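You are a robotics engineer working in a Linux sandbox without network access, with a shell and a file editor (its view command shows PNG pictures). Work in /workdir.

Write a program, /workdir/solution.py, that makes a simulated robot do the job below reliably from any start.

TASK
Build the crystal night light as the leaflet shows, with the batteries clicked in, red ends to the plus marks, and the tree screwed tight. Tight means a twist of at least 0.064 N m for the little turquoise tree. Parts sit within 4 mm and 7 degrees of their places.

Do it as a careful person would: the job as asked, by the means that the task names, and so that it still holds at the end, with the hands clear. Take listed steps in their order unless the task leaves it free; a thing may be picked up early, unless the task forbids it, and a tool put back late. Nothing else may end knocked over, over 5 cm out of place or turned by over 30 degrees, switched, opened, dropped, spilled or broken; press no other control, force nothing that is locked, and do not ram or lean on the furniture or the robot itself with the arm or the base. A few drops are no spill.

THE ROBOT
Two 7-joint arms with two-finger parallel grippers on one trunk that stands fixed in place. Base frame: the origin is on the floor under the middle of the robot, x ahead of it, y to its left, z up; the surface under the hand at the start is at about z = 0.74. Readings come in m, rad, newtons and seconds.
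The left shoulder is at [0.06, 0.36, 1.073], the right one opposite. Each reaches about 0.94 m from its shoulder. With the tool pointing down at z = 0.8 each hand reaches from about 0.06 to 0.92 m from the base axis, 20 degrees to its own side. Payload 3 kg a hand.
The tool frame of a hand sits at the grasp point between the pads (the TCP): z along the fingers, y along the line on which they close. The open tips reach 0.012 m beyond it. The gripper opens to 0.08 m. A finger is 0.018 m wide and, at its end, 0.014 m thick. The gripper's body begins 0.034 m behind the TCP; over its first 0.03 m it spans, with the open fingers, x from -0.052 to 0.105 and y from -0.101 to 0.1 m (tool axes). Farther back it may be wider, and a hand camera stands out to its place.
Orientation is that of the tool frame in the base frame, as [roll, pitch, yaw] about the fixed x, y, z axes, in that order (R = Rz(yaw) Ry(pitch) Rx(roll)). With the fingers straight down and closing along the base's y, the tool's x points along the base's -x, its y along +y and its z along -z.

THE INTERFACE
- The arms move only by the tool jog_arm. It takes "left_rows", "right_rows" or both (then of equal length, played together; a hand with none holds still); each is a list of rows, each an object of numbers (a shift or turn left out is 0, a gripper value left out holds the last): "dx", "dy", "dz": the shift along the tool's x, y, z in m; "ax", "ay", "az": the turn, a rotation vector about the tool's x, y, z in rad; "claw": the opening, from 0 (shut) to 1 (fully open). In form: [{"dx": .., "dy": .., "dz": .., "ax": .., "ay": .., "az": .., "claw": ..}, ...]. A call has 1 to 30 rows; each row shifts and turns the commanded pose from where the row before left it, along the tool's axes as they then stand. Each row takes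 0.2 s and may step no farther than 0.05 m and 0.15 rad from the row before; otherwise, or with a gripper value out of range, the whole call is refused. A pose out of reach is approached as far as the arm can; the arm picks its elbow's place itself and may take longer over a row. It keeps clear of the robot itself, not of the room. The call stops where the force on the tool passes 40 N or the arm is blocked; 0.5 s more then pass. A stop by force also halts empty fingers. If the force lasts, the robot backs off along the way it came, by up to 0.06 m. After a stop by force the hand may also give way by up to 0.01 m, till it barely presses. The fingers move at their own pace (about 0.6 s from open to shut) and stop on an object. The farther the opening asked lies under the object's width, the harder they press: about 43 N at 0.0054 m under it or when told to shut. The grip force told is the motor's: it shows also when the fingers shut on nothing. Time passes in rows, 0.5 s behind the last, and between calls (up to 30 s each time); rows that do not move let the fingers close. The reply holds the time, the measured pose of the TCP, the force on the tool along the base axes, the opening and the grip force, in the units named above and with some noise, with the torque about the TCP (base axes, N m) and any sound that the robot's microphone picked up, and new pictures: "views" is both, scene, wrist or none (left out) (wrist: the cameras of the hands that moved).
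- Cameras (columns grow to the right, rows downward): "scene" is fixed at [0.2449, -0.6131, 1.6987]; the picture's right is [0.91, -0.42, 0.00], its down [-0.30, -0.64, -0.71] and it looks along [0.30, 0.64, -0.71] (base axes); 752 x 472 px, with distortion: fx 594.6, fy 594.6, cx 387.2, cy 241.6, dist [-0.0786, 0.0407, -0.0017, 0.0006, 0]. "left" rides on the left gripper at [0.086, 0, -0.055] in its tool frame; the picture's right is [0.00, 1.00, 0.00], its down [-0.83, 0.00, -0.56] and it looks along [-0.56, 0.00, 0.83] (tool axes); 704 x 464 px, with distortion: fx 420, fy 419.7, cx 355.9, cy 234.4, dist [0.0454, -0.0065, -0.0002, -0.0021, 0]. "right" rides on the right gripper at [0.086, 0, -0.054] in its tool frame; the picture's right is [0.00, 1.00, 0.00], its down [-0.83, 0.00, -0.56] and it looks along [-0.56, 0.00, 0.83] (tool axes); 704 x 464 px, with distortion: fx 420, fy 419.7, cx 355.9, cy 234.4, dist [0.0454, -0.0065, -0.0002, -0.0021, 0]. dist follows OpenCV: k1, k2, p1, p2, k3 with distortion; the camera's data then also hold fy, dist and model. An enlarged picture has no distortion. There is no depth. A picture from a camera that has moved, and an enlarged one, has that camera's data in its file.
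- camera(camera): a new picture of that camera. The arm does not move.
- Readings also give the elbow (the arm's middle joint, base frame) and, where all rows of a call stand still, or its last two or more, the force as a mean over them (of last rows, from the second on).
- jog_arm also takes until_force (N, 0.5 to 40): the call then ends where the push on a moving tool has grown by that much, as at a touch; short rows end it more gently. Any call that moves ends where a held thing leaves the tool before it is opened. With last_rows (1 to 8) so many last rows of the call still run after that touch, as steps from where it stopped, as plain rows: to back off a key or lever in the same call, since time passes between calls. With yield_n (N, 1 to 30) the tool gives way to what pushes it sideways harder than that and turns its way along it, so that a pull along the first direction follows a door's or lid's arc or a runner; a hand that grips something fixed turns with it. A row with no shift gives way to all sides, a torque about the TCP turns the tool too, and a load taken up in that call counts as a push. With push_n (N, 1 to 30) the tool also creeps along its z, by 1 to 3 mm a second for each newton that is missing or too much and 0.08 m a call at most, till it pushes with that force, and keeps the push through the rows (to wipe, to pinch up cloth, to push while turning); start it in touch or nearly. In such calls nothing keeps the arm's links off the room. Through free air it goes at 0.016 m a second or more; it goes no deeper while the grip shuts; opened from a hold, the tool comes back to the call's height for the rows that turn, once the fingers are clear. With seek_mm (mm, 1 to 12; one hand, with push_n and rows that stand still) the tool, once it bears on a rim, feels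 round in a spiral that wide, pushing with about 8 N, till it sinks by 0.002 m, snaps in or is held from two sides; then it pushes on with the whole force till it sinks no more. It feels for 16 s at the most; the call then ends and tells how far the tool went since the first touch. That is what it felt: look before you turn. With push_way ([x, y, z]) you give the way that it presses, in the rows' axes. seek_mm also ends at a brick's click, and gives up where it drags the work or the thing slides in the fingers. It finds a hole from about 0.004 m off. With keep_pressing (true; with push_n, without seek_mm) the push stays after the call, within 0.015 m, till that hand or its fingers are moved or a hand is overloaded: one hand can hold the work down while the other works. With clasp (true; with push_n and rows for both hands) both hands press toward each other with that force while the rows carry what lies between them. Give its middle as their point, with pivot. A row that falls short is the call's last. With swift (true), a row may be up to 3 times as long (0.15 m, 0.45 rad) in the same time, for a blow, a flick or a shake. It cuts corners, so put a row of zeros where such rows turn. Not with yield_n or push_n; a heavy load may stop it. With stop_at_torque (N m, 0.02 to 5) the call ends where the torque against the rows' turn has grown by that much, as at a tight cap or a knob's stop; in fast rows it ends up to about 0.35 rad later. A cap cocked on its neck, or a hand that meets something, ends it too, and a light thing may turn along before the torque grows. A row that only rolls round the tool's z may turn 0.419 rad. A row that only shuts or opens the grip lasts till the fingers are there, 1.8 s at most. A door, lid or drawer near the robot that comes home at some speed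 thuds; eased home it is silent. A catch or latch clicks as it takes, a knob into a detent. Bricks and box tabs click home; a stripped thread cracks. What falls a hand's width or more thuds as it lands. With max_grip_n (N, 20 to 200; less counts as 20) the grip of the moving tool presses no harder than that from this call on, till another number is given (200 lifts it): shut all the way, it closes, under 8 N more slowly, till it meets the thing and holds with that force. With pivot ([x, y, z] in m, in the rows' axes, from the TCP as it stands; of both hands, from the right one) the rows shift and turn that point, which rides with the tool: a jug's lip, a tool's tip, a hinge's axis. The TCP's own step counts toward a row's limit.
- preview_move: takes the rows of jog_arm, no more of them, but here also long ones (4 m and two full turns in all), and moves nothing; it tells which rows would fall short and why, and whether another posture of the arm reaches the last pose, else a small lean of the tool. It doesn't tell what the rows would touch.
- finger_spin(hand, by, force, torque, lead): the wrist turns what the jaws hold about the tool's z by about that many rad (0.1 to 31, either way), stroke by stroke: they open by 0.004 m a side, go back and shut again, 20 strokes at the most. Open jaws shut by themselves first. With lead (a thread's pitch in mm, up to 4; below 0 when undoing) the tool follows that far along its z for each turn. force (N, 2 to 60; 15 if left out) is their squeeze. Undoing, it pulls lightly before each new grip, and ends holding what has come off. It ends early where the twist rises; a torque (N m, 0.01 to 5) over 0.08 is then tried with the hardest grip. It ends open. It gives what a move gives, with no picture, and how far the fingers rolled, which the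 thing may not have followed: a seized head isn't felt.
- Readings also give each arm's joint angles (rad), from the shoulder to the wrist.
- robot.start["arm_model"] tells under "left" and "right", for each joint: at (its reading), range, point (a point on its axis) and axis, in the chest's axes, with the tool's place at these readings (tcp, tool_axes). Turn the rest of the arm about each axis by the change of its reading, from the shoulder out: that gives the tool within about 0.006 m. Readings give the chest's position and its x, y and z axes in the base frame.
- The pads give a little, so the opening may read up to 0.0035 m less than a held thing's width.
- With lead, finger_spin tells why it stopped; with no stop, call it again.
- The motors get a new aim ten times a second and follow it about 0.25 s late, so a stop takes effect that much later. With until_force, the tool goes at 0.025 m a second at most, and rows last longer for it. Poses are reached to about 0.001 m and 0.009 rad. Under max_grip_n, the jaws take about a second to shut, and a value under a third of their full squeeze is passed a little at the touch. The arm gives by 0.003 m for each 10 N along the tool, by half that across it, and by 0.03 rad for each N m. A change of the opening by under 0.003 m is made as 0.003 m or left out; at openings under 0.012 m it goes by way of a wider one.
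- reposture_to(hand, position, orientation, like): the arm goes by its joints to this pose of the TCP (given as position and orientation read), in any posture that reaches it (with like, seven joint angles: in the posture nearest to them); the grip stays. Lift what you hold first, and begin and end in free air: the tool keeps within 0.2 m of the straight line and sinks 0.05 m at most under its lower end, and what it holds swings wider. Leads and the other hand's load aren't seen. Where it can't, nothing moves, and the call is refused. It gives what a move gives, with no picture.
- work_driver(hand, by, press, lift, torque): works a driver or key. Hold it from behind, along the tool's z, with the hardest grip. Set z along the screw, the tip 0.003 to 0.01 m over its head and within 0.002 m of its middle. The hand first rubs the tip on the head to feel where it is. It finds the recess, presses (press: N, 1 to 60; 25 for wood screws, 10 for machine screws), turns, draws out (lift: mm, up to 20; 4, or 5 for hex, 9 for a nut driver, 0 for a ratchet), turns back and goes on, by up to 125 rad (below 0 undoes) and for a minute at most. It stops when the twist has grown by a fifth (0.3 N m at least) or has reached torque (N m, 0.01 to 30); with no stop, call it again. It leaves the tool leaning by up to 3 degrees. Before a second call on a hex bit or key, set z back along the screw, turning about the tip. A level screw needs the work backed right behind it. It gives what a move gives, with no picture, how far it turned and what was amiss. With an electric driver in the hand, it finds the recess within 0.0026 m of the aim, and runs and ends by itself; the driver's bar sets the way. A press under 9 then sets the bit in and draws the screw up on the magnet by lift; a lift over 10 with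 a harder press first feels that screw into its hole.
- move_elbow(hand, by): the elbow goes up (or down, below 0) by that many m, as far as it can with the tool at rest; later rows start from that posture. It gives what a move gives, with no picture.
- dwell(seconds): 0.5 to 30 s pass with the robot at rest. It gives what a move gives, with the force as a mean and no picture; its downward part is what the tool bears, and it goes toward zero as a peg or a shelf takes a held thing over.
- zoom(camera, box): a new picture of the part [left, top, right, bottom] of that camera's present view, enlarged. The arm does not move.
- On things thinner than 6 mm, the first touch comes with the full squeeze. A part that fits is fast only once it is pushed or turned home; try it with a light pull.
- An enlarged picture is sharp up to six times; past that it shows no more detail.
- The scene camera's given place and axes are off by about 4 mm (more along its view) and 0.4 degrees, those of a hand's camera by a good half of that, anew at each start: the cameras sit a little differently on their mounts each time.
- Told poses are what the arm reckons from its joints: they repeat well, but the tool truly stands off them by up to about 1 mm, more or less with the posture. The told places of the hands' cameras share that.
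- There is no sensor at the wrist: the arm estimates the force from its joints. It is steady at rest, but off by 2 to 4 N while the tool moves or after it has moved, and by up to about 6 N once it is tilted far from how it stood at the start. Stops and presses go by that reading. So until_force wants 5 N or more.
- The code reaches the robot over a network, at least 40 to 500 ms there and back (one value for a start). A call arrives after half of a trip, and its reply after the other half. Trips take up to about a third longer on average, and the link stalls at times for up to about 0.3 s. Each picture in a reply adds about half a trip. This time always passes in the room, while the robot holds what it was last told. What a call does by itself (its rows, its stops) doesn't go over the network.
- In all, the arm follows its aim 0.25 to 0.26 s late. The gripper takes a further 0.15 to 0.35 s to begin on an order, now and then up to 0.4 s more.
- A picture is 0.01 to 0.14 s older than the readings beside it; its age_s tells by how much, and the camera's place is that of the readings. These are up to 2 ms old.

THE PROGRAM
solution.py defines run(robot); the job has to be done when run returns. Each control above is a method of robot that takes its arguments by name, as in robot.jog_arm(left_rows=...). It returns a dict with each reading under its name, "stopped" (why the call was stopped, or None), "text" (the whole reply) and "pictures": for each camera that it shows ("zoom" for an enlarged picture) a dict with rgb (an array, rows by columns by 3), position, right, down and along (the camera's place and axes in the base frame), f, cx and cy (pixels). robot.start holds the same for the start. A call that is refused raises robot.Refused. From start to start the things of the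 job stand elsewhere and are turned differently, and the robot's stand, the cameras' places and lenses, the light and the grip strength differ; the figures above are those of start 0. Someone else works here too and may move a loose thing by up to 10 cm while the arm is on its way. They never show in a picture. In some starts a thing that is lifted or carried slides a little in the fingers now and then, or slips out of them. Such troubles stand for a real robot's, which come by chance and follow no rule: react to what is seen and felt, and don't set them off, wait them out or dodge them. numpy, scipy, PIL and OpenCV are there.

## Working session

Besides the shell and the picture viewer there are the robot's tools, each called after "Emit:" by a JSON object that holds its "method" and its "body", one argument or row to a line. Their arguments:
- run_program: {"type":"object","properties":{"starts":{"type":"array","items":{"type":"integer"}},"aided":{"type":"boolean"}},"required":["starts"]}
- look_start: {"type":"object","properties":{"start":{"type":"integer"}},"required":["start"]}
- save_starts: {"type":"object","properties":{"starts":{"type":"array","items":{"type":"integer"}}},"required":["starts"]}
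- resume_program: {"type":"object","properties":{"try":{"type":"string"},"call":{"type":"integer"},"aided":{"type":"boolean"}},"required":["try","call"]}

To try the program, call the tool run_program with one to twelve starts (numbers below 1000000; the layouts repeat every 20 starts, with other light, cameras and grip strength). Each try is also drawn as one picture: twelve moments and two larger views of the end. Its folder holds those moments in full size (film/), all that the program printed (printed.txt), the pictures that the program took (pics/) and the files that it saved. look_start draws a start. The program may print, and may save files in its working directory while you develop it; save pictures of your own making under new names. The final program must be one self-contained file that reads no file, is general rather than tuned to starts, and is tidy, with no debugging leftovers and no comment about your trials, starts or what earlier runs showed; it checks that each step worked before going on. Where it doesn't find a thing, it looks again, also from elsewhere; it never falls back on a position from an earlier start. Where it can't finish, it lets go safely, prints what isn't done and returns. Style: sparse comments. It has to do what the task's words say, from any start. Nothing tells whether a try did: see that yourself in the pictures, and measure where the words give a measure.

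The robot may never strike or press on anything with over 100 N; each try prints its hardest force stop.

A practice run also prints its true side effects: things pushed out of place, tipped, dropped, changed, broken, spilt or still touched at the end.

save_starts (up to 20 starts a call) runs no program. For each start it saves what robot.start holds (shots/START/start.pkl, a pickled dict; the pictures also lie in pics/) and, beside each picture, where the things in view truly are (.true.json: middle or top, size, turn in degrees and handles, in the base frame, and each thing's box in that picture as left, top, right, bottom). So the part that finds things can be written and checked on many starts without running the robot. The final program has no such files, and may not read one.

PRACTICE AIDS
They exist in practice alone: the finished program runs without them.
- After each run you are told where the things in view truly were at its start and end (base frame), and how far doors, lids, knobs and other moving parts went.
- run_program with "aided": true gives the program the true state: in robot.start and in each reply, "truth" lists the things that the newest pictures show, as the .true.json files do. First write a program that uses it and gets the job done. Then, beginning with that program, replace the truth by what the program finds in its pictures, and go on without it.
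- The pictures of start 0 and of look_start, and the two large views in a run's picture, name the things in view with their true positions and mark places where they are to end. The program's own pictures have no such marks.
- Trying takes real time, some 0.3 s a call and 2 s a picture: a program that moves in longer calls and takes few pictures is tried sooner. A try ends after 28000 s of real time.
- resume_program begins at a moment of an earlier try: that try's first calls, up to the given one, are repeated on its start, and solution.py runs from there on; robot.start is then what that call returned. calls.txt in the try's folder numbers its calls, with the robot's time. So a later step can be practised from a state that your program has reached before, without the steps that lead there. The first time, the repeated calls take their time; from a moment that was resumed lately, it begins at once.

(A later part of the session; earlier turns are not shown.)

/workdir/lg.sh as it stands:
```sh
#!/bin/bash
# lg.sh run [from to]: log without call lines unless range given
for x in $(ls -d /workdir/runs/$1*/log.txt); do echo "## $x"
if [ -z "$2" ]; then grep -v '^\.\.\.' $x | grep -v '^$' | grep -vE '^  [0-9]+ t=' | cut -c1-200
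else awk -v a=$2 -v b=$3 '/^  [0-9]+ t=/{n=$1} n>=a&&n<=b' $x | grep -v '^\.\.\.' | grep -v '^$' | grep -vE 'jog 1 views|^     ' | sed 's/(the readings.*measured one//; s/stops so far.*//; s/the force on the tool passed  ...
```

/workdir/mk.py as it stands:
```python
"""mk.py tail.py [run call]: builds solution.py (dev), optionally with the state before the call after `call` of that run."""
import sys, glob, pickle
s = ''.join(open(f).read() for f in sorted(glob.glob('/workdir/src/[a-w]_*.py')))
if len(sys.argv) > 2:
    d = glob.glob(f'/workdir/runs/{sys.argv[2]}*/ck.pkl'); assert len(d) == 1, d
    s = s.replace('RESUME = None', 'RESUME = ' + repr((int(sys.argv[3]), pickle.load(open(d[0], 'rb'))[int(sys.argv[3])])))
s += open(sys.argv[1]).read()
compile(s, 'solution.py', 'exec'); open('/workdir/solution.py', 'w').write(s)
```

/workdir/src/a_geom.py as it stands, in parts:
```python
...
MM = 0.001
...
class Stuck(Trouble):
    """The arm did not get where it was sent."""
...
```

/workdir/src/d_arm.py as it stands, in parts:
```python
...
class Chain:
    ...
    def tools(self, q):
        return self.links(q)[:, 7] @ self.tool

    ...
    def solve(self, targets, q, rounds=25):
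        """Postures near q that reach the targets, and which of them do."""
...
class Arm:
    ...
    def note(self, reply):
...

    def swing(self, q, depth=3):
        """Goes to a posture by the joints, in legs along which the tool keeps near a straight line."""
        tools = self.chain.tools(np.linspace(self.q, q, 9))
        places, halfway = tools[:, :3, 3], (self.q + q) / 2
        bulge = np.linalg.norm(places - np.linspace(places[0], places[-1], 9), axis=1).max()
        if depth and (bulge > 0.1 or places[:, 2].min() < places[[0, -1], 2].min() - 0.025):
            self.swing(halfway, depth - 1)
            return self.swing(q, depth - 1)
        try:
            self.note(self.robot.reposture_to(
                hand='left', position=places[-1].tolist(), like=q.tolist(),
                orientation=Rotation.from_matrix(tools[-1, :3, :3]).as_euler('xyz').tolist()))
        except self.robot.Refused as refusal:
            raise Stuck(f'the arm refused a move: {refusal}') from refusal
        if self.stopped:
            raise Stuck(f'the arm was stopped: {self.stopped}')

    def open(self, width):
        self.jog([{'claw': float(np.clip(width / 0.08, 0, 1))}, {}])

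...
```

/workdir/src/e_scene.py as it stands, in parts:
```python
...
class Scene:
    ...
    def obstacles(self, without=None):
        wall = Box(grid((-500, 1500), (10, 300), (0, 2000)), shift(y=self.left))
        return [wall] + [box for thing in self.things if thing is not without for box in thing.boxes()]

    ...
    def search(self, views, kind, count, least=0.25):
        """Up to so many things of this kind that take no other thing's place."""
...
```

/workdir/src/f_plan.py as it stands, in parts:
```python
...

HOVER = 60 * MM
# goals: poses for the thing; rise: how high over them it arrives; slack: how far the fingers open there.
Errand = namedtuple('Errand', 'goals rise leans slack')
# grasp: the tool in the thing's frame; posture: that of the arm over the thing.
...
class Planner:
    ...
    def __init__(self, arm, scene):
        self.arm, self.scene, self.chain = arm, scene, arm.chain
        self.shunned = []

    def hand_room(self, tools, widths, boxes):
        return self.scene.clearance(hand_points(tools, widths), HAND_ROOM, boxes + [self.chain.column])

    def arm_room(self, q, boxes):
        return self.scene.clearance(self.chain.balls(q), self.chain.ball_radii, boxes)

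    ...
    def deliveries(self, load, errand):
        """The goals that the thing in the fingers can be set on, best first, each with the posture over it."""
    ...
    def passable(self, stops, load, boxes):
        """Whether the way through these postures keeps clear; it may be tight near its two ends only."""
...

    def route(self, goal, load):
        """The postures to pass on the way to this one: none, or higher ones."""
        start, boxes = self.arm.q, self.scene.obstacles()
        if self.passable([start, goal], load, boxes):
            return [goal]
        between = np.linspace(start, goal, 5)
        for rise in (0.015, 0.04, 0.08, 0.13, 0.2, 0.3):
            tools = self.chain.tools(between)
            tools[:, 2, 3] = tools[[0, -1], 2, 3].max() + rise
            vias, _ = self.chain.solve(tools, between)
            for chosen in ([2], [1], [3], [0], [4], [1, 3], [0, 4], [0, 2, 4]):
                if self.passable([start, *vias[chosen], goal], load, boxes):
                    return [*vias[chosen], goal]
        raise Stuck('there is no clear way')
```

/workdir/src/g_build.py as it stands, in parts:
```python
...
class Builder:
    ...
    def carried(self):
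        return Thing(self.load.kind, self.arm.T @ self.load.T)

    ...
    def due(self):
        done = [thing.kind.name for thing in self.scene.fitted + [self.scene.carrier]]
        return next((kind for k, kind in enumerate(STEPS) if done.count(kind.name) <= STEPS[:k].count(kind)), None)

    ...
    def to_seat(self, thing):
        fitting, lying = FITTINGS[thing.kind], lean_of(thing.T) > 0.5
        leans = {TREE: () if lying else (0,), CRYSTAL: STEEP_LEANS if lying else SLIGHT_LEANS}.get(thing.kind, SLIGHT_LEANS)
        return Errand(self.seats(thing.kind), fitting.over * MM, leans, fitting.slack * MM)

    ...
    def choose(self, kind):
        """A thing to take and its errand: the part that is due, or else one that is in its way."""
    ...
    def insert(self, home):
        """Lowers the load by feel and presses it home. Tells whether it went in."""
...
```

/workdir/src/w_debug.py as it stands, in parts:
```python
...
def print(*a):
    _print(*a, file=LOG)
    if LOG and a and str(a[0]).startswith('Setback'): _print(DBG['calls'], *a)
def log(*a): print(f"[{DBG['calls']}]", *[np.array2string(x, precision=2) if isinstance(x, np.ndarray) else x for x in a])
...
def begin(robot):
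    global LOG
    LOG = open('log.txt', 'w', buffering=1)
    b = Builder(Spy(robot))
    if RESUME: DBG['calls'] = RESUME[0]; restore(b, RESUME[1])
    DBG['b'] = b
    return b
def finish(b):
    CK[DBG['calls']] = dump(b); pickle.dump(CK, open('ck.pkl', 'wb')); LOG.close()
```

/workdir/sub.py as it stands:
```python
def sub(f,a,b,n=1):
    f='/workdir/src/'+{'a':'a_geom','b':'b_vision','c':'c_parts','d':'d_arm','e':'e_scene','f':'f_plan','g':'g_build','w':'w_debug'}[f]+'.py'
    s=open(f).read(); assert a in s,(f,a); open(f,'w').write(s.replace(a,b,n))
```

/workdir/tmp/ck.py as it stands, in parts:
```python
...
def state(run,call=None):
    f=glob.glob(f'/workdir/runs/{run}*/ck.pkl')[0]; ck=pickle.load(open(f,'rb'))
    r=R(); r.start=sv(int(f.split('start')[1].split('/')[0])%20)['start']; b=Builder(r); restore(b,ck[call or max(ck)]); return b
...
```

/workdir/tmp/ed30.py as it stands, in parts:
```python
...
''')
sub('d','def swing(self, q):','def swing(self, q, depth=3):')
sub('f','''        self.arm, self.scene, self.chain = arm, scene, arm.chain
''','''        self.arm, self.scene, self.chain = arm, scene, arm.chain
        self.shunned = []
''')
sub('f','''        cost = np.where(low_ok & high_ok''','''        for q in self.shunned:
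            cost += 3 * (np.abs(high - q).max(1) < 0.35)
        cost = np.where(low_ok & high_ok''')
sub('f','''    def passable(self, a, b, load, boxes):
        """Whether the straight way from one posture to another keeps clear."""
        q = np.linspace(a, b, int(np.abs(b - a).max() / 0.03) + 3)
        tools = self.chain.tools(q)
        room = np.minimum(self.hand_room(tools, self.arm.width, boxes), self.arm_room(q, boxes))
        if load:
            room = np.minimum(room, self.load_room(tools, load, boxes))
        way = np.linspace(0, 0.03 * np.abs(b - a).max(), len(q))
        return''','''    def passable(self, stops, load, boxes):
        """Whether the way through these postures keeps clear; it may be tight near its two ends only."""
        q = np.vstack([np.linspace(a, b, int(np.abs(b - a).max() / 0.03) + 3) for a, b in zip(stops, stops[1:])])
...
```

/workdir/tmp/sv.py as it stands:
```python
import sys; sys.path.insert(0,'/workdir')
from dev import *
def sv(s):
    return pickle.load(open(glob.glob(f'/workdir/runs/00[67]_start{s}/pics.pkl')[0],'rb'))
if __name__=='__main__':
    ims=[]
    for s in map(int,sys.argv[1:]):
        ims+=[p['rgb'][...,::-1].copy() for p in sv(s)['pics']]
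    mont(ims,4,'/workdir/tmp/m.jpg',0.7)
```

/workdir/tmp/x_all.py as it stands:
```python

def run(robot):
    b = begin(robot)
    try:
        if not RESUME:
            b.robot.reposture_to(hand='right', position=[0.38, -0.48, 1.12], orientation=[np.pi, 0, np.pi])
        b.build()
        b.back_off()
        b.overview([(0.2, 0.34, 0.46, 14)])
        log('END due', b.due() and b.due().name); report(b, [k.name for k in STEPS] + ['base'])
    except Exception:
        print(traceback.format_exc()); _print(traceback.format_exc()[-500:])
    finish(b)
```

```bash
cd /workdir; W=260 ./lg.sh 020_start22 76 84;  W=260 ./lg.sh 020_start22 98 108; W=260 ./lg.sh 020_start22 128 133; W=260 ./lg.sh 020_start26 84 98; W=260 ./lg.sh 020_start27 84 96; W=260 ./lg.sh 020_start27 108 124
```

```text
## /workdir/runs/020_start22/log.txt
[76] seated battery 0.9 [ 0.43 -0.1   0.    0.41 -9.99 -0.07]
  77 t=151.5 rep 0  p=[ 497.6  245.8 1165.5] F=[1.8 0.8 1.8] w=18.2 g=0  q=0.34,-0.17,0.02,1.99,-0.21,1.60,-1.18 way=0.79  
  78 t=154.1 rep 0  p=[ 460.7  295.1 1151.5] F=[ 0.9 -0.7  0. ] w=18.2 g=0  q=0.15,-0.15,-0.02,1.99,0.06,1.79,0.13 way=1.31  
[79] glance False
[79] == take battery 7.7 [247.22 255.1  747.16] lean 14 0.0143 0.0303
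  80 t=158.7 rep 0  p=[407.6  -1.5 956.4] F=[ 3.8 -1.9  1.5] w=18.2 g=0 dq=0.35 q=0.78,0.02,-0.14,2.46,1.25,0.82,0.80 way=1.19  
[81] reposture_to REFUSED it found no way there; nothing moved
Setback: the arm refused a move: it found no way there; nothing moved
  82 t=161.8 jog 11  p=[ 414.8   20.5 1011.4] F=[ 4.  -1.9  0.5] w=18.2 g=0    
  83 t=163.9 rep 0  p=[ 457.7  -15.6 1068.8] F=[-0.1  0.1  0.9] w=18.2 g=0  q=0.61,0.26,0.03,1.71,0.30,1.60,0.59 way=0.80  
## /workdir/runs/020_start22/log.txt
[98] inspect battery False [0.96] [ 0.03  0.08  0.   -0.   -0.    0.01]
  99 t=196.1 jog 4 until=9 p=[252.5 249.3 774.9] F=[-1.4 -2.4  1.1] w=30.2 g=0    
  100 t=198.2 jog 7 until=9 p=[250.  250.8 759.6] F=[ 1.  -1.6  1.3] w=30.2 g=0    
  101 t=199.9 jog 3 max_g=60 p=[250.  250.7 759.7] F=[ 0.8 -1.4  0.9] w=13.0 g=44    
  102 t=201.4 jog 4  p=[250.3 250.5 775.3] F=[-0.8 -0.5  0.8] w=13.0 g=44    
  103 t=202.5 jog 2  p=[250.3 250.2 800.1] F=[ 0.2 -0.2 -1.4] w=13.0 g=44    
[104] load battery 0.92 [-0.13 -0.18  0.46  0.08  1.27 -0.44] 
[105] reposture_to REFUSED it found no way there; nothing moved
Setback: the arm refused a move: it found no way there; nothing moved
  106 t=205.9 jog 7  p=[250.4 250.  837.9] F=[ 0.2 -1.2  1.4] w=13.0 g=44    
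[107] reposture_to REFUSED it found no way there; nothing moved
Setback: the arm refused a move: it found no way there; nothing moved
  108 t=208.3 jog 7  p=[250.3 250.1 875.5] F=[ 0.4 -1.2  0.8] w=13.0 g=44    
## /workdir/runs/020_start22/log.txt
  128 t=247.5 jog 5  p=[424.9 247.1 797.4] F=[ 2.7  0.2 -2.3] w=18.0 g=0    
  129 t=249.0 jog 4  p=[421.  240.7 842.5] F=[ 1.7 -1.5 -0.1] w=18.0 g=0    
[130] seated battery 0.89 [ 1.31 -0.32  0.    0.    0.   -0.56]
  131 t=252.9 rep 0  p=[ 460.5  295.  1151.5] F=[-0.6 -1.6  0.1] w=18.0 g=0  q=-0.60,-0.20,0.67,2.00,0.14,1.80,0.02 way=1.35  
[132] glance False
[132] == take board 2.4 [337.94 515.28 745.9 ] lean 0 0.017 0.033
Setback: there is no clear way
  133 t=257.1 rep 0  p=[ 457.1  325.3 1069.1] F=[ 1.  -1.5  1.4] w=18.0 g=0  q=0.05,-0.11,0.02,2.16,0.04,1.62,0.06 way=0.65  
## /workdir/runs/020_start26/log.txt
  84 t=161.0 rep 0  p=[275.6 327.3 819.2] F=[0.4 0.2 0.1] w=16.9 g=0  q=0.83,0.28,-0.17,2.73,2.51,-0.41,-3.49 way=1.87  
  85 t=162.5 jog 2  p=[275.5 327.4 819.1] F=[0.3 0.3 0.2] w=30.1 g=0    
[86] inspect battery True [0.95] [ 1.55  0.12  0.99 -0.9   0.06 -0.26]
  87 t=165.3 jog 6  p=[277.6 333.9 787.9] F=[0.2 0.  0.1] w=30.1 g=0    
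[88] inspect battery True [0.92] [ 0.03  0.24  0.7   1.59 -0.1   0.12]
  89 t=167.7 jog 4 until=9 p=[277.8 335.1 776.8] F=[ 0.3 -0.2  1.4] w=30.1 g=0    
  90 t=169.7 jog 7 until=9 p=[278.5 337.8 761.2] F=[-2.2 -1.2  2.7] w=30.1 g=0    
  91 t=171.4 jog 3 max_g=60 p=[278.5 338.  761.2] F=[-2.3 -1.1  2.8] w=13.0 g=39    
  92 t=172.8 jog 4  p=[278.5 337.8 776.2] F=[-0.4 -1.6 -2. ] w=13.0 g=39    
  93 t=173.8 jog 2  p=[278.  337.9 801.4] F=[-1.   0.3  0.1] w=13.0 g=39    
[94] load battery 0.86 [ 0.78  0.04 -0.4   0.04 -1.02 -1.73] 
  95 t=176.8 rep 0  p=[279.5 335.1 857.9] F=[ 1.5  0.6 -2.4] w=13.0 g=39  q=0.62,0.13,-0.00,2.76,2.51,-0.52,-3.56 way=0.32  
[96] reposture_to REFUSED it found no way there; nothing moved
Setback: the arm refused a move: it found no way there; nothing moved
  97 t=178.5 jog 7  p=[279.7 335.1 877.5] F=[ 2.1 -0.2 -2.9] w=13.0 g=40    left hand out of reach, approached as far as the arm can: row 5 (row 5: joint 6, 7 at its end (1 is at the shoulder); short by 0.007 m and 0.0 rad)
[98] reposture_to REFUSED it found no way there; nothing moved
Setback: the arm refused a move: it found no way there; nothing moved
## /workdir/runs/020_start27/log.txt
[84] inspect battery True [0.94] [ 0.46  0.08  0.68 -0.04  0.01  1.36]
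  85 t=180.3 jog 6  p=[316.3 389.7 784. ] F=[ 1.1  1.  -0.3] w=30.2 g=0    
[86] inspect battery True [0.96] [-0.14 -0.19  0.28 -0.03  0.    0.01]
  87 t=183.1 jog 4 until=9 p=[316.1 390.7 774.4] F=[ 0.3  1.2 -1.6] w=30.2 g=0    
  88 t=185.2 jog 7 until=9 p=[316.8 392.2 757.4] F=[ 0.3  0.7 -0.1] w=30.2 g=0    
  89 t=187.1 jog 3 max_g=60 p=[316.6 392.3 757.3] F=[ 0.2  0.7 -0.1] w=13.4 g=26    
  90 t=188.6 jog 4  p=[316.7 392.4 772.5] F=[ 0.3  0.7 -2.3] w=13.4 g=27    
  91 t=189.8 jog 2  p=[316.3 392.  797.2] F=[ 0.   0.7 -2.2] w=13.4 g=26    
[92] load battery 0.92 [-0.56 -0.02  0.3   0.   -0.14 -0.12] 
  93 t=192.8 rep 0  p=[315.4 392.5 833.1] F=[-0.1 -0.2 -0.5] w=13.4 g=26  q=-0.04,0.16,0.24,2.70,2.52,-0.36,-0.92 way=0.28  
[94] reposture_to REFUSED it found no way there; nothing moved
Setback: the arm refused a move: it found no way there; nothing moved
  95 t=195.3 jog 7  p=[315.7 392.  871.1] F=[ 0.1 -1.5 -1.7] w=13.4 g=26    
[96] reposture_to REFUSED it found no way there; nothing moved
Setback: the arm refused a move: it found no way there; nothing moved
## /workdir/runs/020_start27/log.txt
  109 t=205.6 jog 7  p=[314.8 393.6 919.8] F=[ 0.2 -0.5 -1.3] w=13.4 g=26    left hand out of reach, approached as far as the arm can: row 1 (row 1: joint 5, 6 at its end (1 is at the shoulder); short by 0.004 m and 0.0 rad)
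[110] reposture_to REFUSED it found no way there; nothing moved
Setback: the arm refused a move: it found no way there; nothing moved
  111 t=206.9 jog 7  p=[314.6 393.5 921.4] F=[ 0.  -0.8 -1. ] w=13.4 g=26    left hand out of reach, approached as far as the arm can: row 1 (row 1: joint 5, 6 at its end (1 is at the shoulder); short by 0.004 m and 0.0 rad)
  112 t=209.2 rep 0  p=[ 531.9  395.8 1028.2] F=[-2.9 -0.9  1.5] w=13.4 g=26  q=0.15,-0.24,-0.07,2.55,2.10,0.00,-1.01 way=0.78  
  113 t=211.5 rep 0  p=[ 579.9  271.6 1156.7] F=[-2.6 -0.8  1.6] w=13.4 g=26  q=0.36,-0.36,-0.27,2.45,1.28,0.58,-0.55 way=0.82  
  114 t=214.6 rep 0  p=[ 409.6  396.6 1136.2] F=[ 1.5  0.1 -3.8] w=13.4 g=26  q=0.86,-0.58,-0.78,2.25,-0.30,1.72,0.27 way=1.58  
  116 t=218.3 rep 0  p=[ 589.   436.  1142.5] F=[ 1.4  0.5 -2.6] w=13.4 g=26  q=-0.08,0.10,-0.05,1.71,-0.03,1.61,-0.13 way=0.94  
  118 t=222.1 rep 0  p=[ 550.   116.7 1136.6] F=[ 1.7 -0.3 -2. ] w=13.4 g=26  q=0.38,0.20,0.03,1.60,0.14,1.70,0.40 way=0.52  
  120 t=225.7 rep 0  p=[ 409.3   56.  1137.1] F=[ 1.1  0.5 -1.7] w=13.4 g=26  q=0.48,-0.10,0.13,1.98,0.23,1.58,0.57 way=0.38  
  122 t=234.8 rep 0  p=[423.   31.6 974.9] F=[ 0.  -0.1 -2. ] w=13.4 g=26  q=0.68,-0.04,-0.11,2.45,0.95,0.84,-1.15 way=1.72  
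[123] reposture_to REFUSED it found no way there; nothing moved
Setback: the arm refused a move: it found no way there; nothing moved
  124 t=237.2 jog 7  p=[ 422.3   31.2 1013.2] F=[ 1.3 -0.4 -2.3] w=13.4 g=26    
```

```bash
cd /workdir && cat > tmp/x_probe.py <<'E'

def run(robot):
    b = begin(robot); arm = b.arm
    np.set_printoptions(precision=2)
    try:
        seat, goal = b.planner.deliveries(b.load, b.to_seat(b.carried()))[0]
        stops = b.planner.route(goal, b.load)
        print('q', arm.q, 'stops', stops)
        start = arm.q
        for q in np.linspace(start, stops[0], 13)[1:]:
            try:
                print('try', q, arm.chain.tools(q[None])[0][:3, 3] / MM, b.planner.hand_room(arm.chain.tools(q[None]), arm.width, b.scene.obstacles()) / MM)
                arm.swing(q, 0)
            except Stuck as e: pass
    except Exception:
        print(traceback.format_exc())
    finish(b)
E
python mk.py tmp/x_probe.py 020_start27 93
```

```text
(no output)
```

Emit:
{"method": "resume_program", "body": {
  "try": "020_start27",
  "call": 93,
  "aided": true
}}

```text
start 27: the program ran to its end; ended at 212 s after 12 calls; force stops 0; side effects: lamp cell2 is still touched; picture: runs/021_start27/film.png
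truly, at the start (base frame, m): weighted lamp base middle [0.369, 0.263, 0.764], turned 81.0 degrees; green lamp board middle [0.298, 0.421, 0.746], turned -100.0 degrees; lamp cover middle [0.428, 0.459, 0.775], turned 5.0 degrees; rose quartz crystal middle [0.587, 0.294, 0.759], turned -75.0 degrees; rose quartz crystal middle [0.486, 0.275, 0.759], turned -97.0 degrees; rose quartz crystal middle [0.51, 0.014, 0.759], turned 71.0 degrees; rose quartz crystal middle [0.471, 0.016, 0.759], turned -79.0 degrees; clear case middle [0.664, 0.484, 0.822], turned 171.0 degrees; blue battery middle [0.365, 0.076, 0.747], turned 152.0 degrees; blue battery middle [0.484, 0.217, 0.747], turned 115.0 degrees; blue battery middle [0.317, 0.397, 0.749], turned -98.0 degrees; little turquoise tree middle [0.557, 0.156, 0.761], turned 123.0 degrees; leaflet middle [0.742, 0.181, 0.873], turned -97.0 degrees; green sign middle [0.531, -0.165, 0.779], turned -90.0 degrees; crystal block middle [0.456, 0.1, 0.748], turned -90.0 degrees; stand shelf middle [0.462, -0.165, 0.758], turned -90.0 degrees
truly, at the end (base frame, m): weighted lamp base middle [0.369, 0.263, 0.764], turned 81.0 degrees; green lamp board middle [0.298, 0.421, 0.746], turned -100.0 degrees; lamp cover middle [0.428, 0.459, 0.775], turned 5.0 degrees; rose quartz crystal middle [0.587, 0.294, 0.759], turned -75.0 degrees; rose quartz crystal middle [0.486, 0.275, 0.759], turned -97.0 degrees; rose quartz crystal middle [0.51, 0.014, 0.759], turned 71.0 degrees; rose quartz crystal middle [0.471, 0.016, 0.759], turned -79.0 degrees; clear case middle [0.664, 0.484, 0.822], turned 171.0 degrees; blue battery middle [0.399, 0.258, 0.771], turned 80.0 degrees; blue battery middle [0.369, 0.263, 0.771], turned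 81.0 degrees; blue battery middle [0.339, 0.269, 0.81], turned 81.0 degrees; little turquoise tree middle [0.557, 0.156, 0.761], turned 123.0 degrees; battery rest middle [0.326, 0.125, 0.748], turned -90.0 degrees; crystal block middle [0.456, 0.1, 0.748], turned -90.0 degrees; stepped side middle [0.433, -0.551, 0.85], turned -90.0 degrees; stepped side middle [0.433, -0.599, 0.85], turned -90.0 degrees
```

```bash
cd /workdir && cut -c1-200 runs/021_start27/log.txt
```

```text
q [-0.04  0.16  0.24  2.7   2.52 -0.36 -0.92] stops [array([-0.56,  0.2 ,  0.47,  2.75, -2.23, -0.15,  0.39])]
try [-0.08  0.16  0.26  2.7   2.13 -0.34 -0.81] [362.23 429.61 840.03] [37.38]
  94 t=194.4 rep 0  p=[362.4 429.5 839.8] F=[-0.7  0.  -1.1] w=13.4 g=26  q=-0.10,0.16,0.27,2.70,2.14,-0.34,-0.82 way=0.39  
try [-0.13  0.17  0.28  2.71  1.73 -0.32 -0.7 ] [414.72 446.96 850.24] [30.38]
  95 t=195.9 rep 0  p=[414.8 446.9 850.6] F=[-1.1 -0.7 -1. ] w=13.4 g=26  q=-0.13,0.16,0.28,2.72,1.70,-0.32,-0.67 way=0.43  
try [-0.17  0.17  0.29  2.71  1.33 -0.31 -0.59] [465.2  443.77 861.15] [39.86]
  96 t=197.6 rep 0  p=[465.5 443.7 861. ] F=[-1.3 -0.3  0.4] w=13.4 g=26  q=-0.13,0.17,0.26,2.71,1.33,-0.30,-0.58 way=0.37  
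try [-0.21  0.17  0.31  2.72  0.94 -0.29 -0.48] [506.81 422.38 870.61] [67.1]
  97 t=199.1 rep 0  p=[506.7 421.9 870.8] F=[-1.1 -0.8  0.2] w=13.4 g=26  q=-0.26,0.17,0.37,2.71,0.96,-0.29,-0.51 way=0.37  
try [-0.26  0.17  0.33  2.72  0.54 -0.27 -0.37] [534.09 387.53 876.87] [58.3]
  98 t=200.6 rep 0  p=[534.2 387.7 876.7] F=[-2.6  0.1  0.4] w=13.4 g=26  q=-0.29,0.18,0.37,2.72,0.57,-0.28,-0.40 way=0.39  
try [-0.3   0.18  0.35  2.73  0.14 -0.25 -0.26] [543.74 345.58 878.82] [52.91]
  99 t=202.1 rep 0  p=[543.9 345.7 878.9] F=[-1.9  0.   0.9] w=13.4 g=26  q=-0.30,0.18,0.35,2.72,0.16,-0.25,-0.27 way=0.41  
try [-0.34  0.18  0.37  2.73 -0.25 -0.24 -0.15] [534.99 303.62 876.06] [59.39]
  100 t=203.6 rep 0  p=[534.6 303.4 875.4] F=[-1.2  0.   1. ] w=13.4 g=26 dq=0.17 q=-0.43,0.19,0.50,2.74,-0.08,-0.24,-0.30 way=0.24  
try [-0.39  0.18  0.39  2.73 -0.65 -0.22 -0.04] [509.57 268.38 868.87] [75.24]
  101 t=205.3 rep 0  p=[509.8 268.7 868.8] F=[-1.1 -0.6  0.1] w=13.4 g=26  q=-0.41,0.19,0.41,2.74,-0.62,-0.22,-0.06 way=0.54  
try [-0.43  0.19  0.41  2.74 -1.04 -0.2   0.07] [471.44 245.35 858.14] [68.45]
  102 t=206.8 rep 0  p=[471.5 245.  857.7] F=[ 0.1 -0.8  0.7] w=13.4 g=27 dq=0.21 q=-0.52,0.18,0.52,2.78,-0.83,-0.20,-0.13 way=0.21  
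try [-0.48  0.19  0.43  2.74 -1.44 -0.18  0.17] [426.1  238.04 845.13] [47.88]
  103 t=208.6 rep 0  p=[426.2 238.3 845.2] F=[ 0.2  0.6 -0.2] w=13.4 g=25  q=-0.49,0.19,0.45,2.76,-1.38,-0.18,0.12 way=0.55  
try [-0.52  0.19  0.45  2.75 -1.84 -0.17  0.28] [379.77 247.64 831.31] [34.14]
  104 t=210.1 rep 0  p=[380.2 247.3 831.5] F=[-0.6  0.6  0.3] w=13.4 g=26  q=-0.53,0.19,0.46,2.77,-1.76,-0.17,0.20 way=0.38  
try [-0.56  0.2   0.47  2.75 -2.23 -0.15  0.39] [338.49 272.89 818.14] [29.95]
  105 t=211.6 rep 0  p=[338.5 273.  817.8] F=[-0.6  0.  -0.8] w=13.4 g=26  q=-0.53,0.20,0.43,2.76,-2.19,-0.15,0.34 way=0.43  
```

```bash
cd /workdir && cat > tmp/t3.py <<'E'
import sys; sys.path.insert(0,'/workdir/tmp')
from ck import *
np.set_printoptions(precision=2)
run,call=sys.argv[1],int(sys.argv[2])
b=state(run,call)
s=b.scene; arm=b.arm; pl=b.planner
L=[l for l in open(glob.glob(f'/workdir/runs/{run}*/log.txt')[0]) if re.match(r'  \d+ t=',l) and int(l.split()[0])<=call]
arm.q=np.array(re.search(r'q=(\S+) way',[l for l in L if ' rep ' in l][-1])[1].split(','),float); arm.T=arm.chain.tools(arm.q[None])[0]; arm.width=float(re.search(r' w=(\S+)',L[-1])[1])*MM
print('front,left',s.front,s.left, arm.q)
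if b.load: goal=pl.deliveries(b.load,b.to_seat(b.carried()))[0][1]
else: goal=b.choose(b.due())[0].posture
print('goal',goal)
qs=np.linspace(arm.q,goal,13); Ts=arm.chain.tools(qs); bx=s.obstacles()
for q,T in zip(qs,Ts): print(q,T[:3,3]*1000, pl.hand_room(T[None],arm.width,bx)*1000, pl.arm_room(q[None],bx)*1000)
t=time.time()
try: print(pl.route(goal,b.load))
except Trouble as e: print(e)
print(time.time()-t)
E
cd tmp; python t3.py 020_start22 132; cd ..; W=200 ./lg.sh 020_start31 115 146 | grep -v " rep "
```

```text
front,left 0.221 0.635 [-0.6  -0.2   0.67  2.    0.14  1.8   0.02]
goal [ 1.13  0.36 -1.35  2.87  1.1   0.4  -0.8 ]
[-0.6  -0.2   0.67  2.    0.14  1.8   0.02] [ 459.05  295.16 1148.23] [392.79] [412.73]
[-0.46 -0.15  0.5   2.07  0.22  1.68 -0.05] [ 469.35  292.97 1113.37] [354.66] [414.02]
[-0.31 -0.11  0.33  2.15  0.3   1.57 -0.12] [ 477.48  290.48 1075.64] [314.49] [414.98]
[-0.17 -0.06  0.17  2.22  0.38  1.45 -0.19] [ 482.44  289.36 1035.44] [272.6] [415.59]
[-0.02 -0.01 -0.    2.29  0.46  1.33 -0.25] [483.39 291.33 993.49] [87.84] [397.74]
[ 0.12  0.03 -0.17  2.36  0.54  1.21 -0.32] [479.66 298.05 950.98] [41.2] [354.16]
[ 0.26  0.08 -0.34  2.44  0.62  1.1  -0.39] [470.9  310.93 909.67] [-3.31] [314.51]
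[ 0.41  0.13 -0.51  2.51  0.7   0.98 -0.46] [457.18 330.93 871.86] [-8.41] [280.5]
[ 0.55  0.17 -0.68  2.58  0.78  0.86 -0.53] [438.97 358.31 840.14] [-1.87] [253.34]
[ 0.7   0.22 -0.84  2.65  0.86  0.75 -0.6 ] [417.09 392.44 817.07] [-7.51] [233.66]
[ 0.84  0.27 -1.01  2.73  0.94  0.63 -0.67] [392.5  431.71 804.71] [8.91] [221.44]
[ 0.98  0.31 -1.18  2.8   1.02  0.51 -0.73] [365.98 473.67 804.23] [28.95] [216.09]
[ 1.13  0.36 -1.35  2.87  1.1   0.4  -0.8 ] [337.94 515.28 815.5 ] [24.26] [216.5]
there is no clear way
0.5432577133178711
## /workdir/runs/020_start31/log.txt
  115 t=225.6 jog 3 max_g=40 p=[343.  450.9 755.6] F=[ 1.5 -0.3  2.2] w=16.8 g=40    
  116 t=227.2 jog 4  p=[343.  450.9 770.5] F=[ 0.6 -0.6  0.3] w=16.8 g=40    
  117 t=228.3 jog 2  p=[343.8 450.8 795.6] F=[ 0.6 -0.8  1. ] w=16.8 g=40    
[118] load board 0.89 [ 0.01 -0.03  0.46 -0.06 -0.12  0.02] 
Setback: there is no clear way
  119 t=232.7 jog 6  p=[343.2 450.3 830.2] F=[ 0.4 -0.1  0.2] w=16.8 g=40    
[131] load board 0.93 [-1.58 -0.04  3.1   0.26 -1.99 -0.07] 
[131] carrier 0.75 [ 0.05 -0.55  0.    0.    0.    0.07]
  132 t=261.4 jog 3  p=[471.9 174.5 815.8] F=[ 1.  -1.1  1.5] w=16.8 g=40    
[133] load board 0.93 [ 0.01  0.05 -0.    0.09  0.05 -0.02] 
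[133] carrier 0.77 [-0.16  0.09  0.    0.    0.    0.03]
  134 t=263.9 jog 3 until=7 p=[472.3 175.  813.1] F=[0.2 0.7 0.5] w=16.8 g=39    
  135 t=265.3 jog 3 until=7 p=[472.3 174.7 809.5] F=[ 0.7 -0.6  1.5] w=16.8 g=40    
  136 t=267.7 jog 8 until=7 p=[472.9 174.5 800.8] F=[0.7 0.6 2.1] w=16.8 g=41    
[136] height [ 0.55 -0.06 -0.01]
  137 t=270.9 jog 12 push_=12 p=[473.1 174.2 800.7] F=[-2.7  1.3 11.5] w=16.8 g=40    
[137] height [ 0.75 -0.36 -0.11]
  138 t=273.2 jog 2  p=[473.  174.3 800.7] F=[-0.2  1.1  1.5] w=28.8 g=0    
  139 t=275.2 jog 6  p=[472.4 173.4 816.1] F=[-1.   0.3  0.9] w=28.8 g=0    
  140 t=276.5 jog 3  p=[472.5 174.  860.7] F=[ 0.4 -0.8  1.1] w=28.8 g=0    
[141] seated board 0.96 [ 0.24 -0.76  0.    0.    0.    0.04]
[143] glance False res 0.49/3
Setback: no cover is seen
```

```bash
cd /workdir && python - <<'E'
import sys; sys.path.insert(0,'/workdir')
from sub import sub
s=open('/workdir/src/f_plan.py').read()
i=s.index('    def route(self')
s=s[:i]+'''    def detours(self, start, goal):
        """Postures to pass between two others: none, then ever higher ones, then ones off to any side."""
        yield []
        between = np.linspace(start, goal, 5)
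        tools, levels = self.chain.tools(between), []
        for height in tools[[0, -1], 2, 3].min() + np.array((0.03, 0.06, 0.1, 0.15, 0.21, 0.28)):
            tools[:, 2, 3] = np.maximum(tools[:, 2, 3], height)
            levels.append(self.chain.solve(tools, between)[0])
            for chosen in ([2], [1], [3], [0], [4], [1, 3], [0, 4], [0, 2, 4], [0, 1, 2, 3, 4]):
                yield list(levels[-1][chosen])
        for k in range(120):
            vias = levels[k % len(levels)]
            middle = vias[2] + self.chance.random() * (READY - vias[2]) + self.chance.normal(0, 0.25, 7)
            yield [vias[0], np.clip(middle, self.chain.low + 0.1, self.chain.high - 0.1), vias[4]]

    def route(self, goal, load):
        boxes = self.scene.obstacles()
        for vias in self.detours(self.arm.q, goal):
            if self.passable([self.arm.q, *vias, goal], load, boxes):
                return [*vias, goal]
        raise Stuck('there is no clear way')
'''
open('/workdir/src/f_plan.py','w').write(s)
sub('f','''        self.shunned = []
''','''        self.shunned = []
        self.chance = np.random.default_rng(0)
''')
sub('f','HOVER = 60 * MM\n','HOVER = 60 * MM\nREADY = np.array((0.2, -0.1, 0, 2.0, 0, 1.5, -0.8))\n')
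s=open('/workdir/src/d_arm.py').read()
i=s.index('    def swing(self'); j=s.index('    def open(self')
s=s[:i]+'''    def swing(self, q):
        """Goes to a posture by the joints, in legs that are shortened where the arm refuses them."""
        start, done, leg = self.q, 0, 1 / np.ceil(np.abs(q - self.q).max() + 0.01)
        while done < 0.999:
            stop = start + min(done + leg, 1) * (q - start)
            T = self.chain.tools(stop[None])[0]
            try:
                self.note(self.robot.reposture_to(hand='left', position=T[:3, 3].tolist(), like=stop.tolist(),
                                                  orientation=Rotation.from_matrix(T[:3, :3]).as_euler('xyz').tolist()))
                done += leg
            except self.robot.Refused as refusal:
                if leg * np.abs(q - start).max() < 0.2:
                    raise Stuck(f'the arm refused a move: {refusal}') from refusal
                leg /= 2
            if self.stopped:
                raise Stuck(f'the arm was stopped: {self.stopped}')

'''+s[j:]
open('/workdir/src/d_arm.py','w').write(s)
E
cd tmp; python t3.py 020_start22 132 | tail -3; python t3.py 020_start31 118 | tail -18
```

```text
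[ 1.13  0.36 -1.35  2.87  1.1   0.4  -0.8 ] [337.94 515.28 815.5 ] [24.26] [216.5]
[array([ 0.63, -0.45, -0.89,  2.68,  0.03,  0.96,  0.12]), array([ 1.13,  0.36, -1.35,  2.87,  1.1 ,  0.4 , -0.8 ])]
0.5756576061248779
front,left 0.272 0.536 [ 1.43  0.27 -1.44  2.94  1.03  0.31  0.84]
goal [ 0.42  0.21  0.    2.55  0.    0.38 -1.15]
[ 1.43  0.27 -1.44  2.94  1.03  0.31  0.84] [345.34 450.42 815.98] [38.05] [216.61]
[ 1.35  0.26 -1.32  2.91  0.94  0.32  0.67] [359.56 434.35 811.67] [49.12] [212.22]
[ 1.26  0.26 -1.2   2.88  0.86  0.32  0.51] [373.1  416.45 807.55] [26.52] [208.49]
[ 1.18  0.25 -1.08  2.84  0.77  0.33  0.34] [385.95 396.87 803.91] [6.46] [205.64]
[ 1.09  0.25 -0.96  2.81  0.69  0.33  0.18] [398.12 375.76 801.04] [2.77] [203.82]
[ 1.01  0.24 -0.84  2.78  0.6   0.34  0.01] [409.61 353.28 799.2 ] [2.45] [203.15]
[ 0.93  0.24 -0.72  2.75  0.52  0.35 -0.15] [420.45 329.62 798.65] [-1.2] [203.72]
[ 0.84  0.23 -0.6   2.72  0.43  0.35 -0.32] [430.64 304.97 799.62] [-2.64] [205.59]
[ 0.76  0.23 -0.48  2.68  0.34  0.36 -0.49] [440.22 279.51 802.3 ] [-0.36] [208.76]
[ 0.68  0.22 -0.36  2.65  0.26  0.36 -0.65] [449.18 253.44 806.84] [13.55] [213.21]
[ 0.59  0.22 -0.24  2.62  0.17  0.37 -0.82] [457.54 226.95 813.37] [12.81] [218.74]
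[ 0.51  0.21 -0.12  2.59  0.09  0.38 -0.98] [465.27 200.25 821.96] [21.03] [225.45]
[ 0.42  0.21  0.    2.55  0.    0.38 -1.15] [472.35 173.5  832.66] [42.15] [233.67]
[array([ 1.81,  0.41, -1.82,  2.96,  0.98,  0.48,  0.89]), array([ 1.42,  0.06, -1.31,  2.72,  0.12,  0.22,  0.25]), array([ 0.42,  0.17, -0.  ,  2.56,  0.  ,  0.42, -1.15]), array([ 0.42,  0.21,  0.  ,  2.55,  0.  ,  0.38, -1.15])]
1.7725114822387695
```

```bash
cd /workdir && python - <<'E'
import sys; sys.path.insert(0,'/workdir')
from sub import sub
sub('d','''                done += leg
            except self.robot.Refused as refusal:''','''            except self.robot.Refused as refusal:''')
sub('d','''                leg /= 2
            if self.stopped:
                raise Stuck(f'the arm was stopped: {self.stopped}')
''','''                leg /= 2
                continue
            if self.stopped:
                raise Stuck(f'the arm was stopped: {self.stopped}')
            done += leg
''')
E
python sm.py 020_start2[49] ; python sm.py 020_start3; python mk.py tmp/x_all.py
```

```text
## 020_start24
dq0.26@4 dq0.22@15
[25] calibration [ 0.01 -0.6 2.73 2.46 3.03 1.78 -1.15 -1.93 0. 0. 0. 3.61] [0.3 0.92 0.84 0.95]
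27 battery c2.0 l0 w14 h3.4 <snap> h-1.2 S0.9/0.6
53 battery c3.4 l0 w14 h5.0 <snap> h-0.9 S0.92/0.7
80 battery c6.4 l14 w14 h4.7 <snap> h-0.4 S0.92/0.6 dq0.17@105
106 board c1.8 l0 w17 h-0.4 h-0.7 S0.97/0.8 dq0.22@132
133 cover c1.0 l0 w24 car0.54 h0.4 h0.0 S0.98/0.5 dq0.17@157
158 crystal c0.9 l0 w14
161 crystal c1.0 l0 w14 h-0.3 h-0.3 S0.88/0.5
187 crystal c1.3 l0 w14 h0.1 h-0.0 S0.88/0.6 dq0.21@213
214 crystal c1.7 l0 w14
219 crystal c2.0 l0 w14 h-0.1 h-0.0 S0.86/1.0 dq0.16@247
248 crystal c2.4 l0 w14
251 crystal c1.7 l0 w14 h-0.1 h-0.1 S0.88/0.7
277 tree c4.1 l40 w50
300 tree c0.8 l0 w50 h0.8 h0.8 spin18.361T S0.76/0.8
327 case c1.4 l0 w23 car0.51 h-0.4 h-0.4 S0.83/0.9
[354] END due None
## 020_start29
dq0.25@4
[23] calibration [-1.3 -0.61 5.54 -0.71 -3.6 -2.06 1.44 1.31 0. 0. 0. 17.87] [0.66 0.94 0.84 0.92]
25 battery c3.1 l0 w14 load0.92/3.3/1 h4.8 <snap> h-0.3 S0.89/0.7
55 battery c4.8 l10 w14 h5.5 <snap> h0.2 S0.9/0.6
81 battery c7.3 l0 w14 h5.2 <snap> h0.1 S0.91/0.8
107 board c1.4 l0 w17 h-0.7 h-0.8 S0.98/0.7
133 cover c0.8 l0 w24
Setback: the hand was stopped: stopped in row 2 (left hand): the held thing left the tool; the commanded pose is now the measured one
154 cover c0.8 l0 w24 h-0.3 h-0.3 S0.98/0.9
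180 crystal c0.9 l0 w14 h0.1 h0.1 S0.88/1.3
206 crystal c1.4 l0 w14
209 crystal c1.4 l0 w14 h0.1 h0.1 S0.88/1.0
234 crystal c1.5 l0 w14 h-0.2 h-0.3 S0.88/1.1
259 crystal c1.5 l0 w14
262 crystal c1.5 l0 w14 h-0.1 h-0.2 S0.88/2.3
288 tree c4.3 l24 w50 insp0.57 load0.69/0.3/1
309 tree c0.7 l0 w50 h4.2 h4.2 spin17.977 spin0.384T S0.77/2.3
338 case c1.3 l0 w23 car0.39 h-0.1 h-0.2 S0.96/0.5
[364] END due None
## 020_start30
dq0.23@4
[23] calibration [-2.97 0.28 1.57 2.57 -1.59 -0.67 -0.05 4.59 0. 0. 0. 0.16] [0.78 0.91 0.85 0.77]
25 battery c1.6 l0 w14 h5.1 <snap> h-0.3 S0.9/0.3
50 battery c3.8 l0 w14 h4.5 <snap> h0.0 S0.9/0.7
78 battery c8.6 l22 w14 dq0.16@80 h5.1 <snap> h-0.9 S0.83/1.4
107 board c1.8 l0 w17 h-0.3 h-0.4 S0.96/0.4
134 cover c0.7 l0 w24 h-0.2 h-0.2 S0.99/0.6
160 crystal c0.9 l0 w14
163 crystal c0.9 l0 w14 h-0.4 h-0.6 S0.88/0.3
190 crystal c0.9 l0 w14 h-0.1 h-0.2 S0.88/0.7
216 crystal c0.9 l0 w14
219 crystal c1.0 l0 w14 h-0.1 h-0.2 S0.88/0.8
245 crystal c1.1 l0 w14
248 crystal c1.0 l0 w14 h-0.3 h-0.5 S0.88/0.2
274 tree c4.2 l32 w50
296 tree c0.7 l0 w50 h5.3 h5.3 spin18.204T S0.74/0.7
324 case c1.0 l0 w23 dq0.16@337 h0.1 h-0.2 S0.93/0.5
[352] END due None
## 020_start31
dq0.27@4
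[23] calibration [-0.06 -0.65 2.57 2.11 2.39 -1.6 -0.08 1.72 0. 0. 0. 2.26] [0.64 0.9 0.86 0.9 ]
25 battery c2.4 l0 w14 h4.5 <snap> h-0.1 S0.91/0.2
52 battery c3.6 l0 w14 h3.7 <snap> h-0.8 S0.9/1.2
79 battery c8.4 l22 w14 h5.8 <snap> h1.1 S0.92/1.0
105 board c2.8 l0 w17
Setback: there is no clear way load0.93/3.5/2 h-0.0 h-0.1 S0.96/0.8
Setback: no cover is seen dq0.16@152
153 cover c0.8 l0 w24 dq0.19@154 h-0.2 h-0.3 S0.99/0.4
179 crystal c0.9 l0 w14
182 crystal c1.1 l0 w14 h0.4 h0.4 S0.88/0.7
209 crystal c1.0 l0 w14 h-0.0 h-0.0 S0.88/0.5 dq0.16@233
234 crystal c1.2 l0 w14 h0.7 h0.4 S0.88/0.8 dq0.16@259
260 crystal c2.5 l20 w14 h0.4 h0.4 S0.86/0.8
287 tree c4.2 l32 w50
308 tree c0.7 l0 w50 dq0.17@321 h1.8 h1.8 spin18.012T S0.71/2.0
335 case c0.9 l0 w23 h-0.1 h-0.1 S0.91/0.8
[361] END due None
## 020_start32
dq0.25@4
[23] calibration [ 0.08 -0.92 0.94 0.43 2.86 -1.32 -1.59 0.25 0. 0. 0. 0.71] [0.75 0.93 0.88 0.92]
25 battery c2.0 l0 w14 h4.7 <snap> h0.0 S0.88/0.2
51 battery c4.2 l10 w14 h5.2 <snap> h0.1 S0.91/1.8
78 battery c6.8 l10 w14 h4.7 <snap> h0.2 S0.89/1.4
103 board c2.0 l0 w17 load0.94/3.4/1 h-0.1 h-0.2 S0.95/0.5
129 cover c0.7 l0 w24
Setback: the arm was stopped: stopped (left hand): the held thing left the tool; the commanded pose is now the measured one
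153 cover c0.6 l1 w24 car0.5 h0.1 h0.0 S0.98/0.7
178 crystal c0.9 l0 w14
181 crystal c0.9 l0 w14 h0.2 h0.2 S0.88/0.5
208 crystal c1.0 l0 w14
211 crystal c1.0 l0 w14 h7.0 seek h-0.9 S0.88/0.4
238 crystal c1.2 l0 w14
241 crystal c1.2 l0 w14 h0.1 h0.0 S0.88/0.7
268 crystal c1.3 l0 w14
271 crystal c1.3 l0 w14 load0.86/1.2/5 h-0.2 h-0.2 S0.87/0.6
296 tree c4.2 l40 w50
320 tree c0.9 l0 w50 h5.9 h5.8 spin18.186T S0.75/0.2
350 case c1.2 l0 w23 load0.89/5.6/0 car0.43 h-0.1 h0.1 S0.86/0.7
[376] END due None
```

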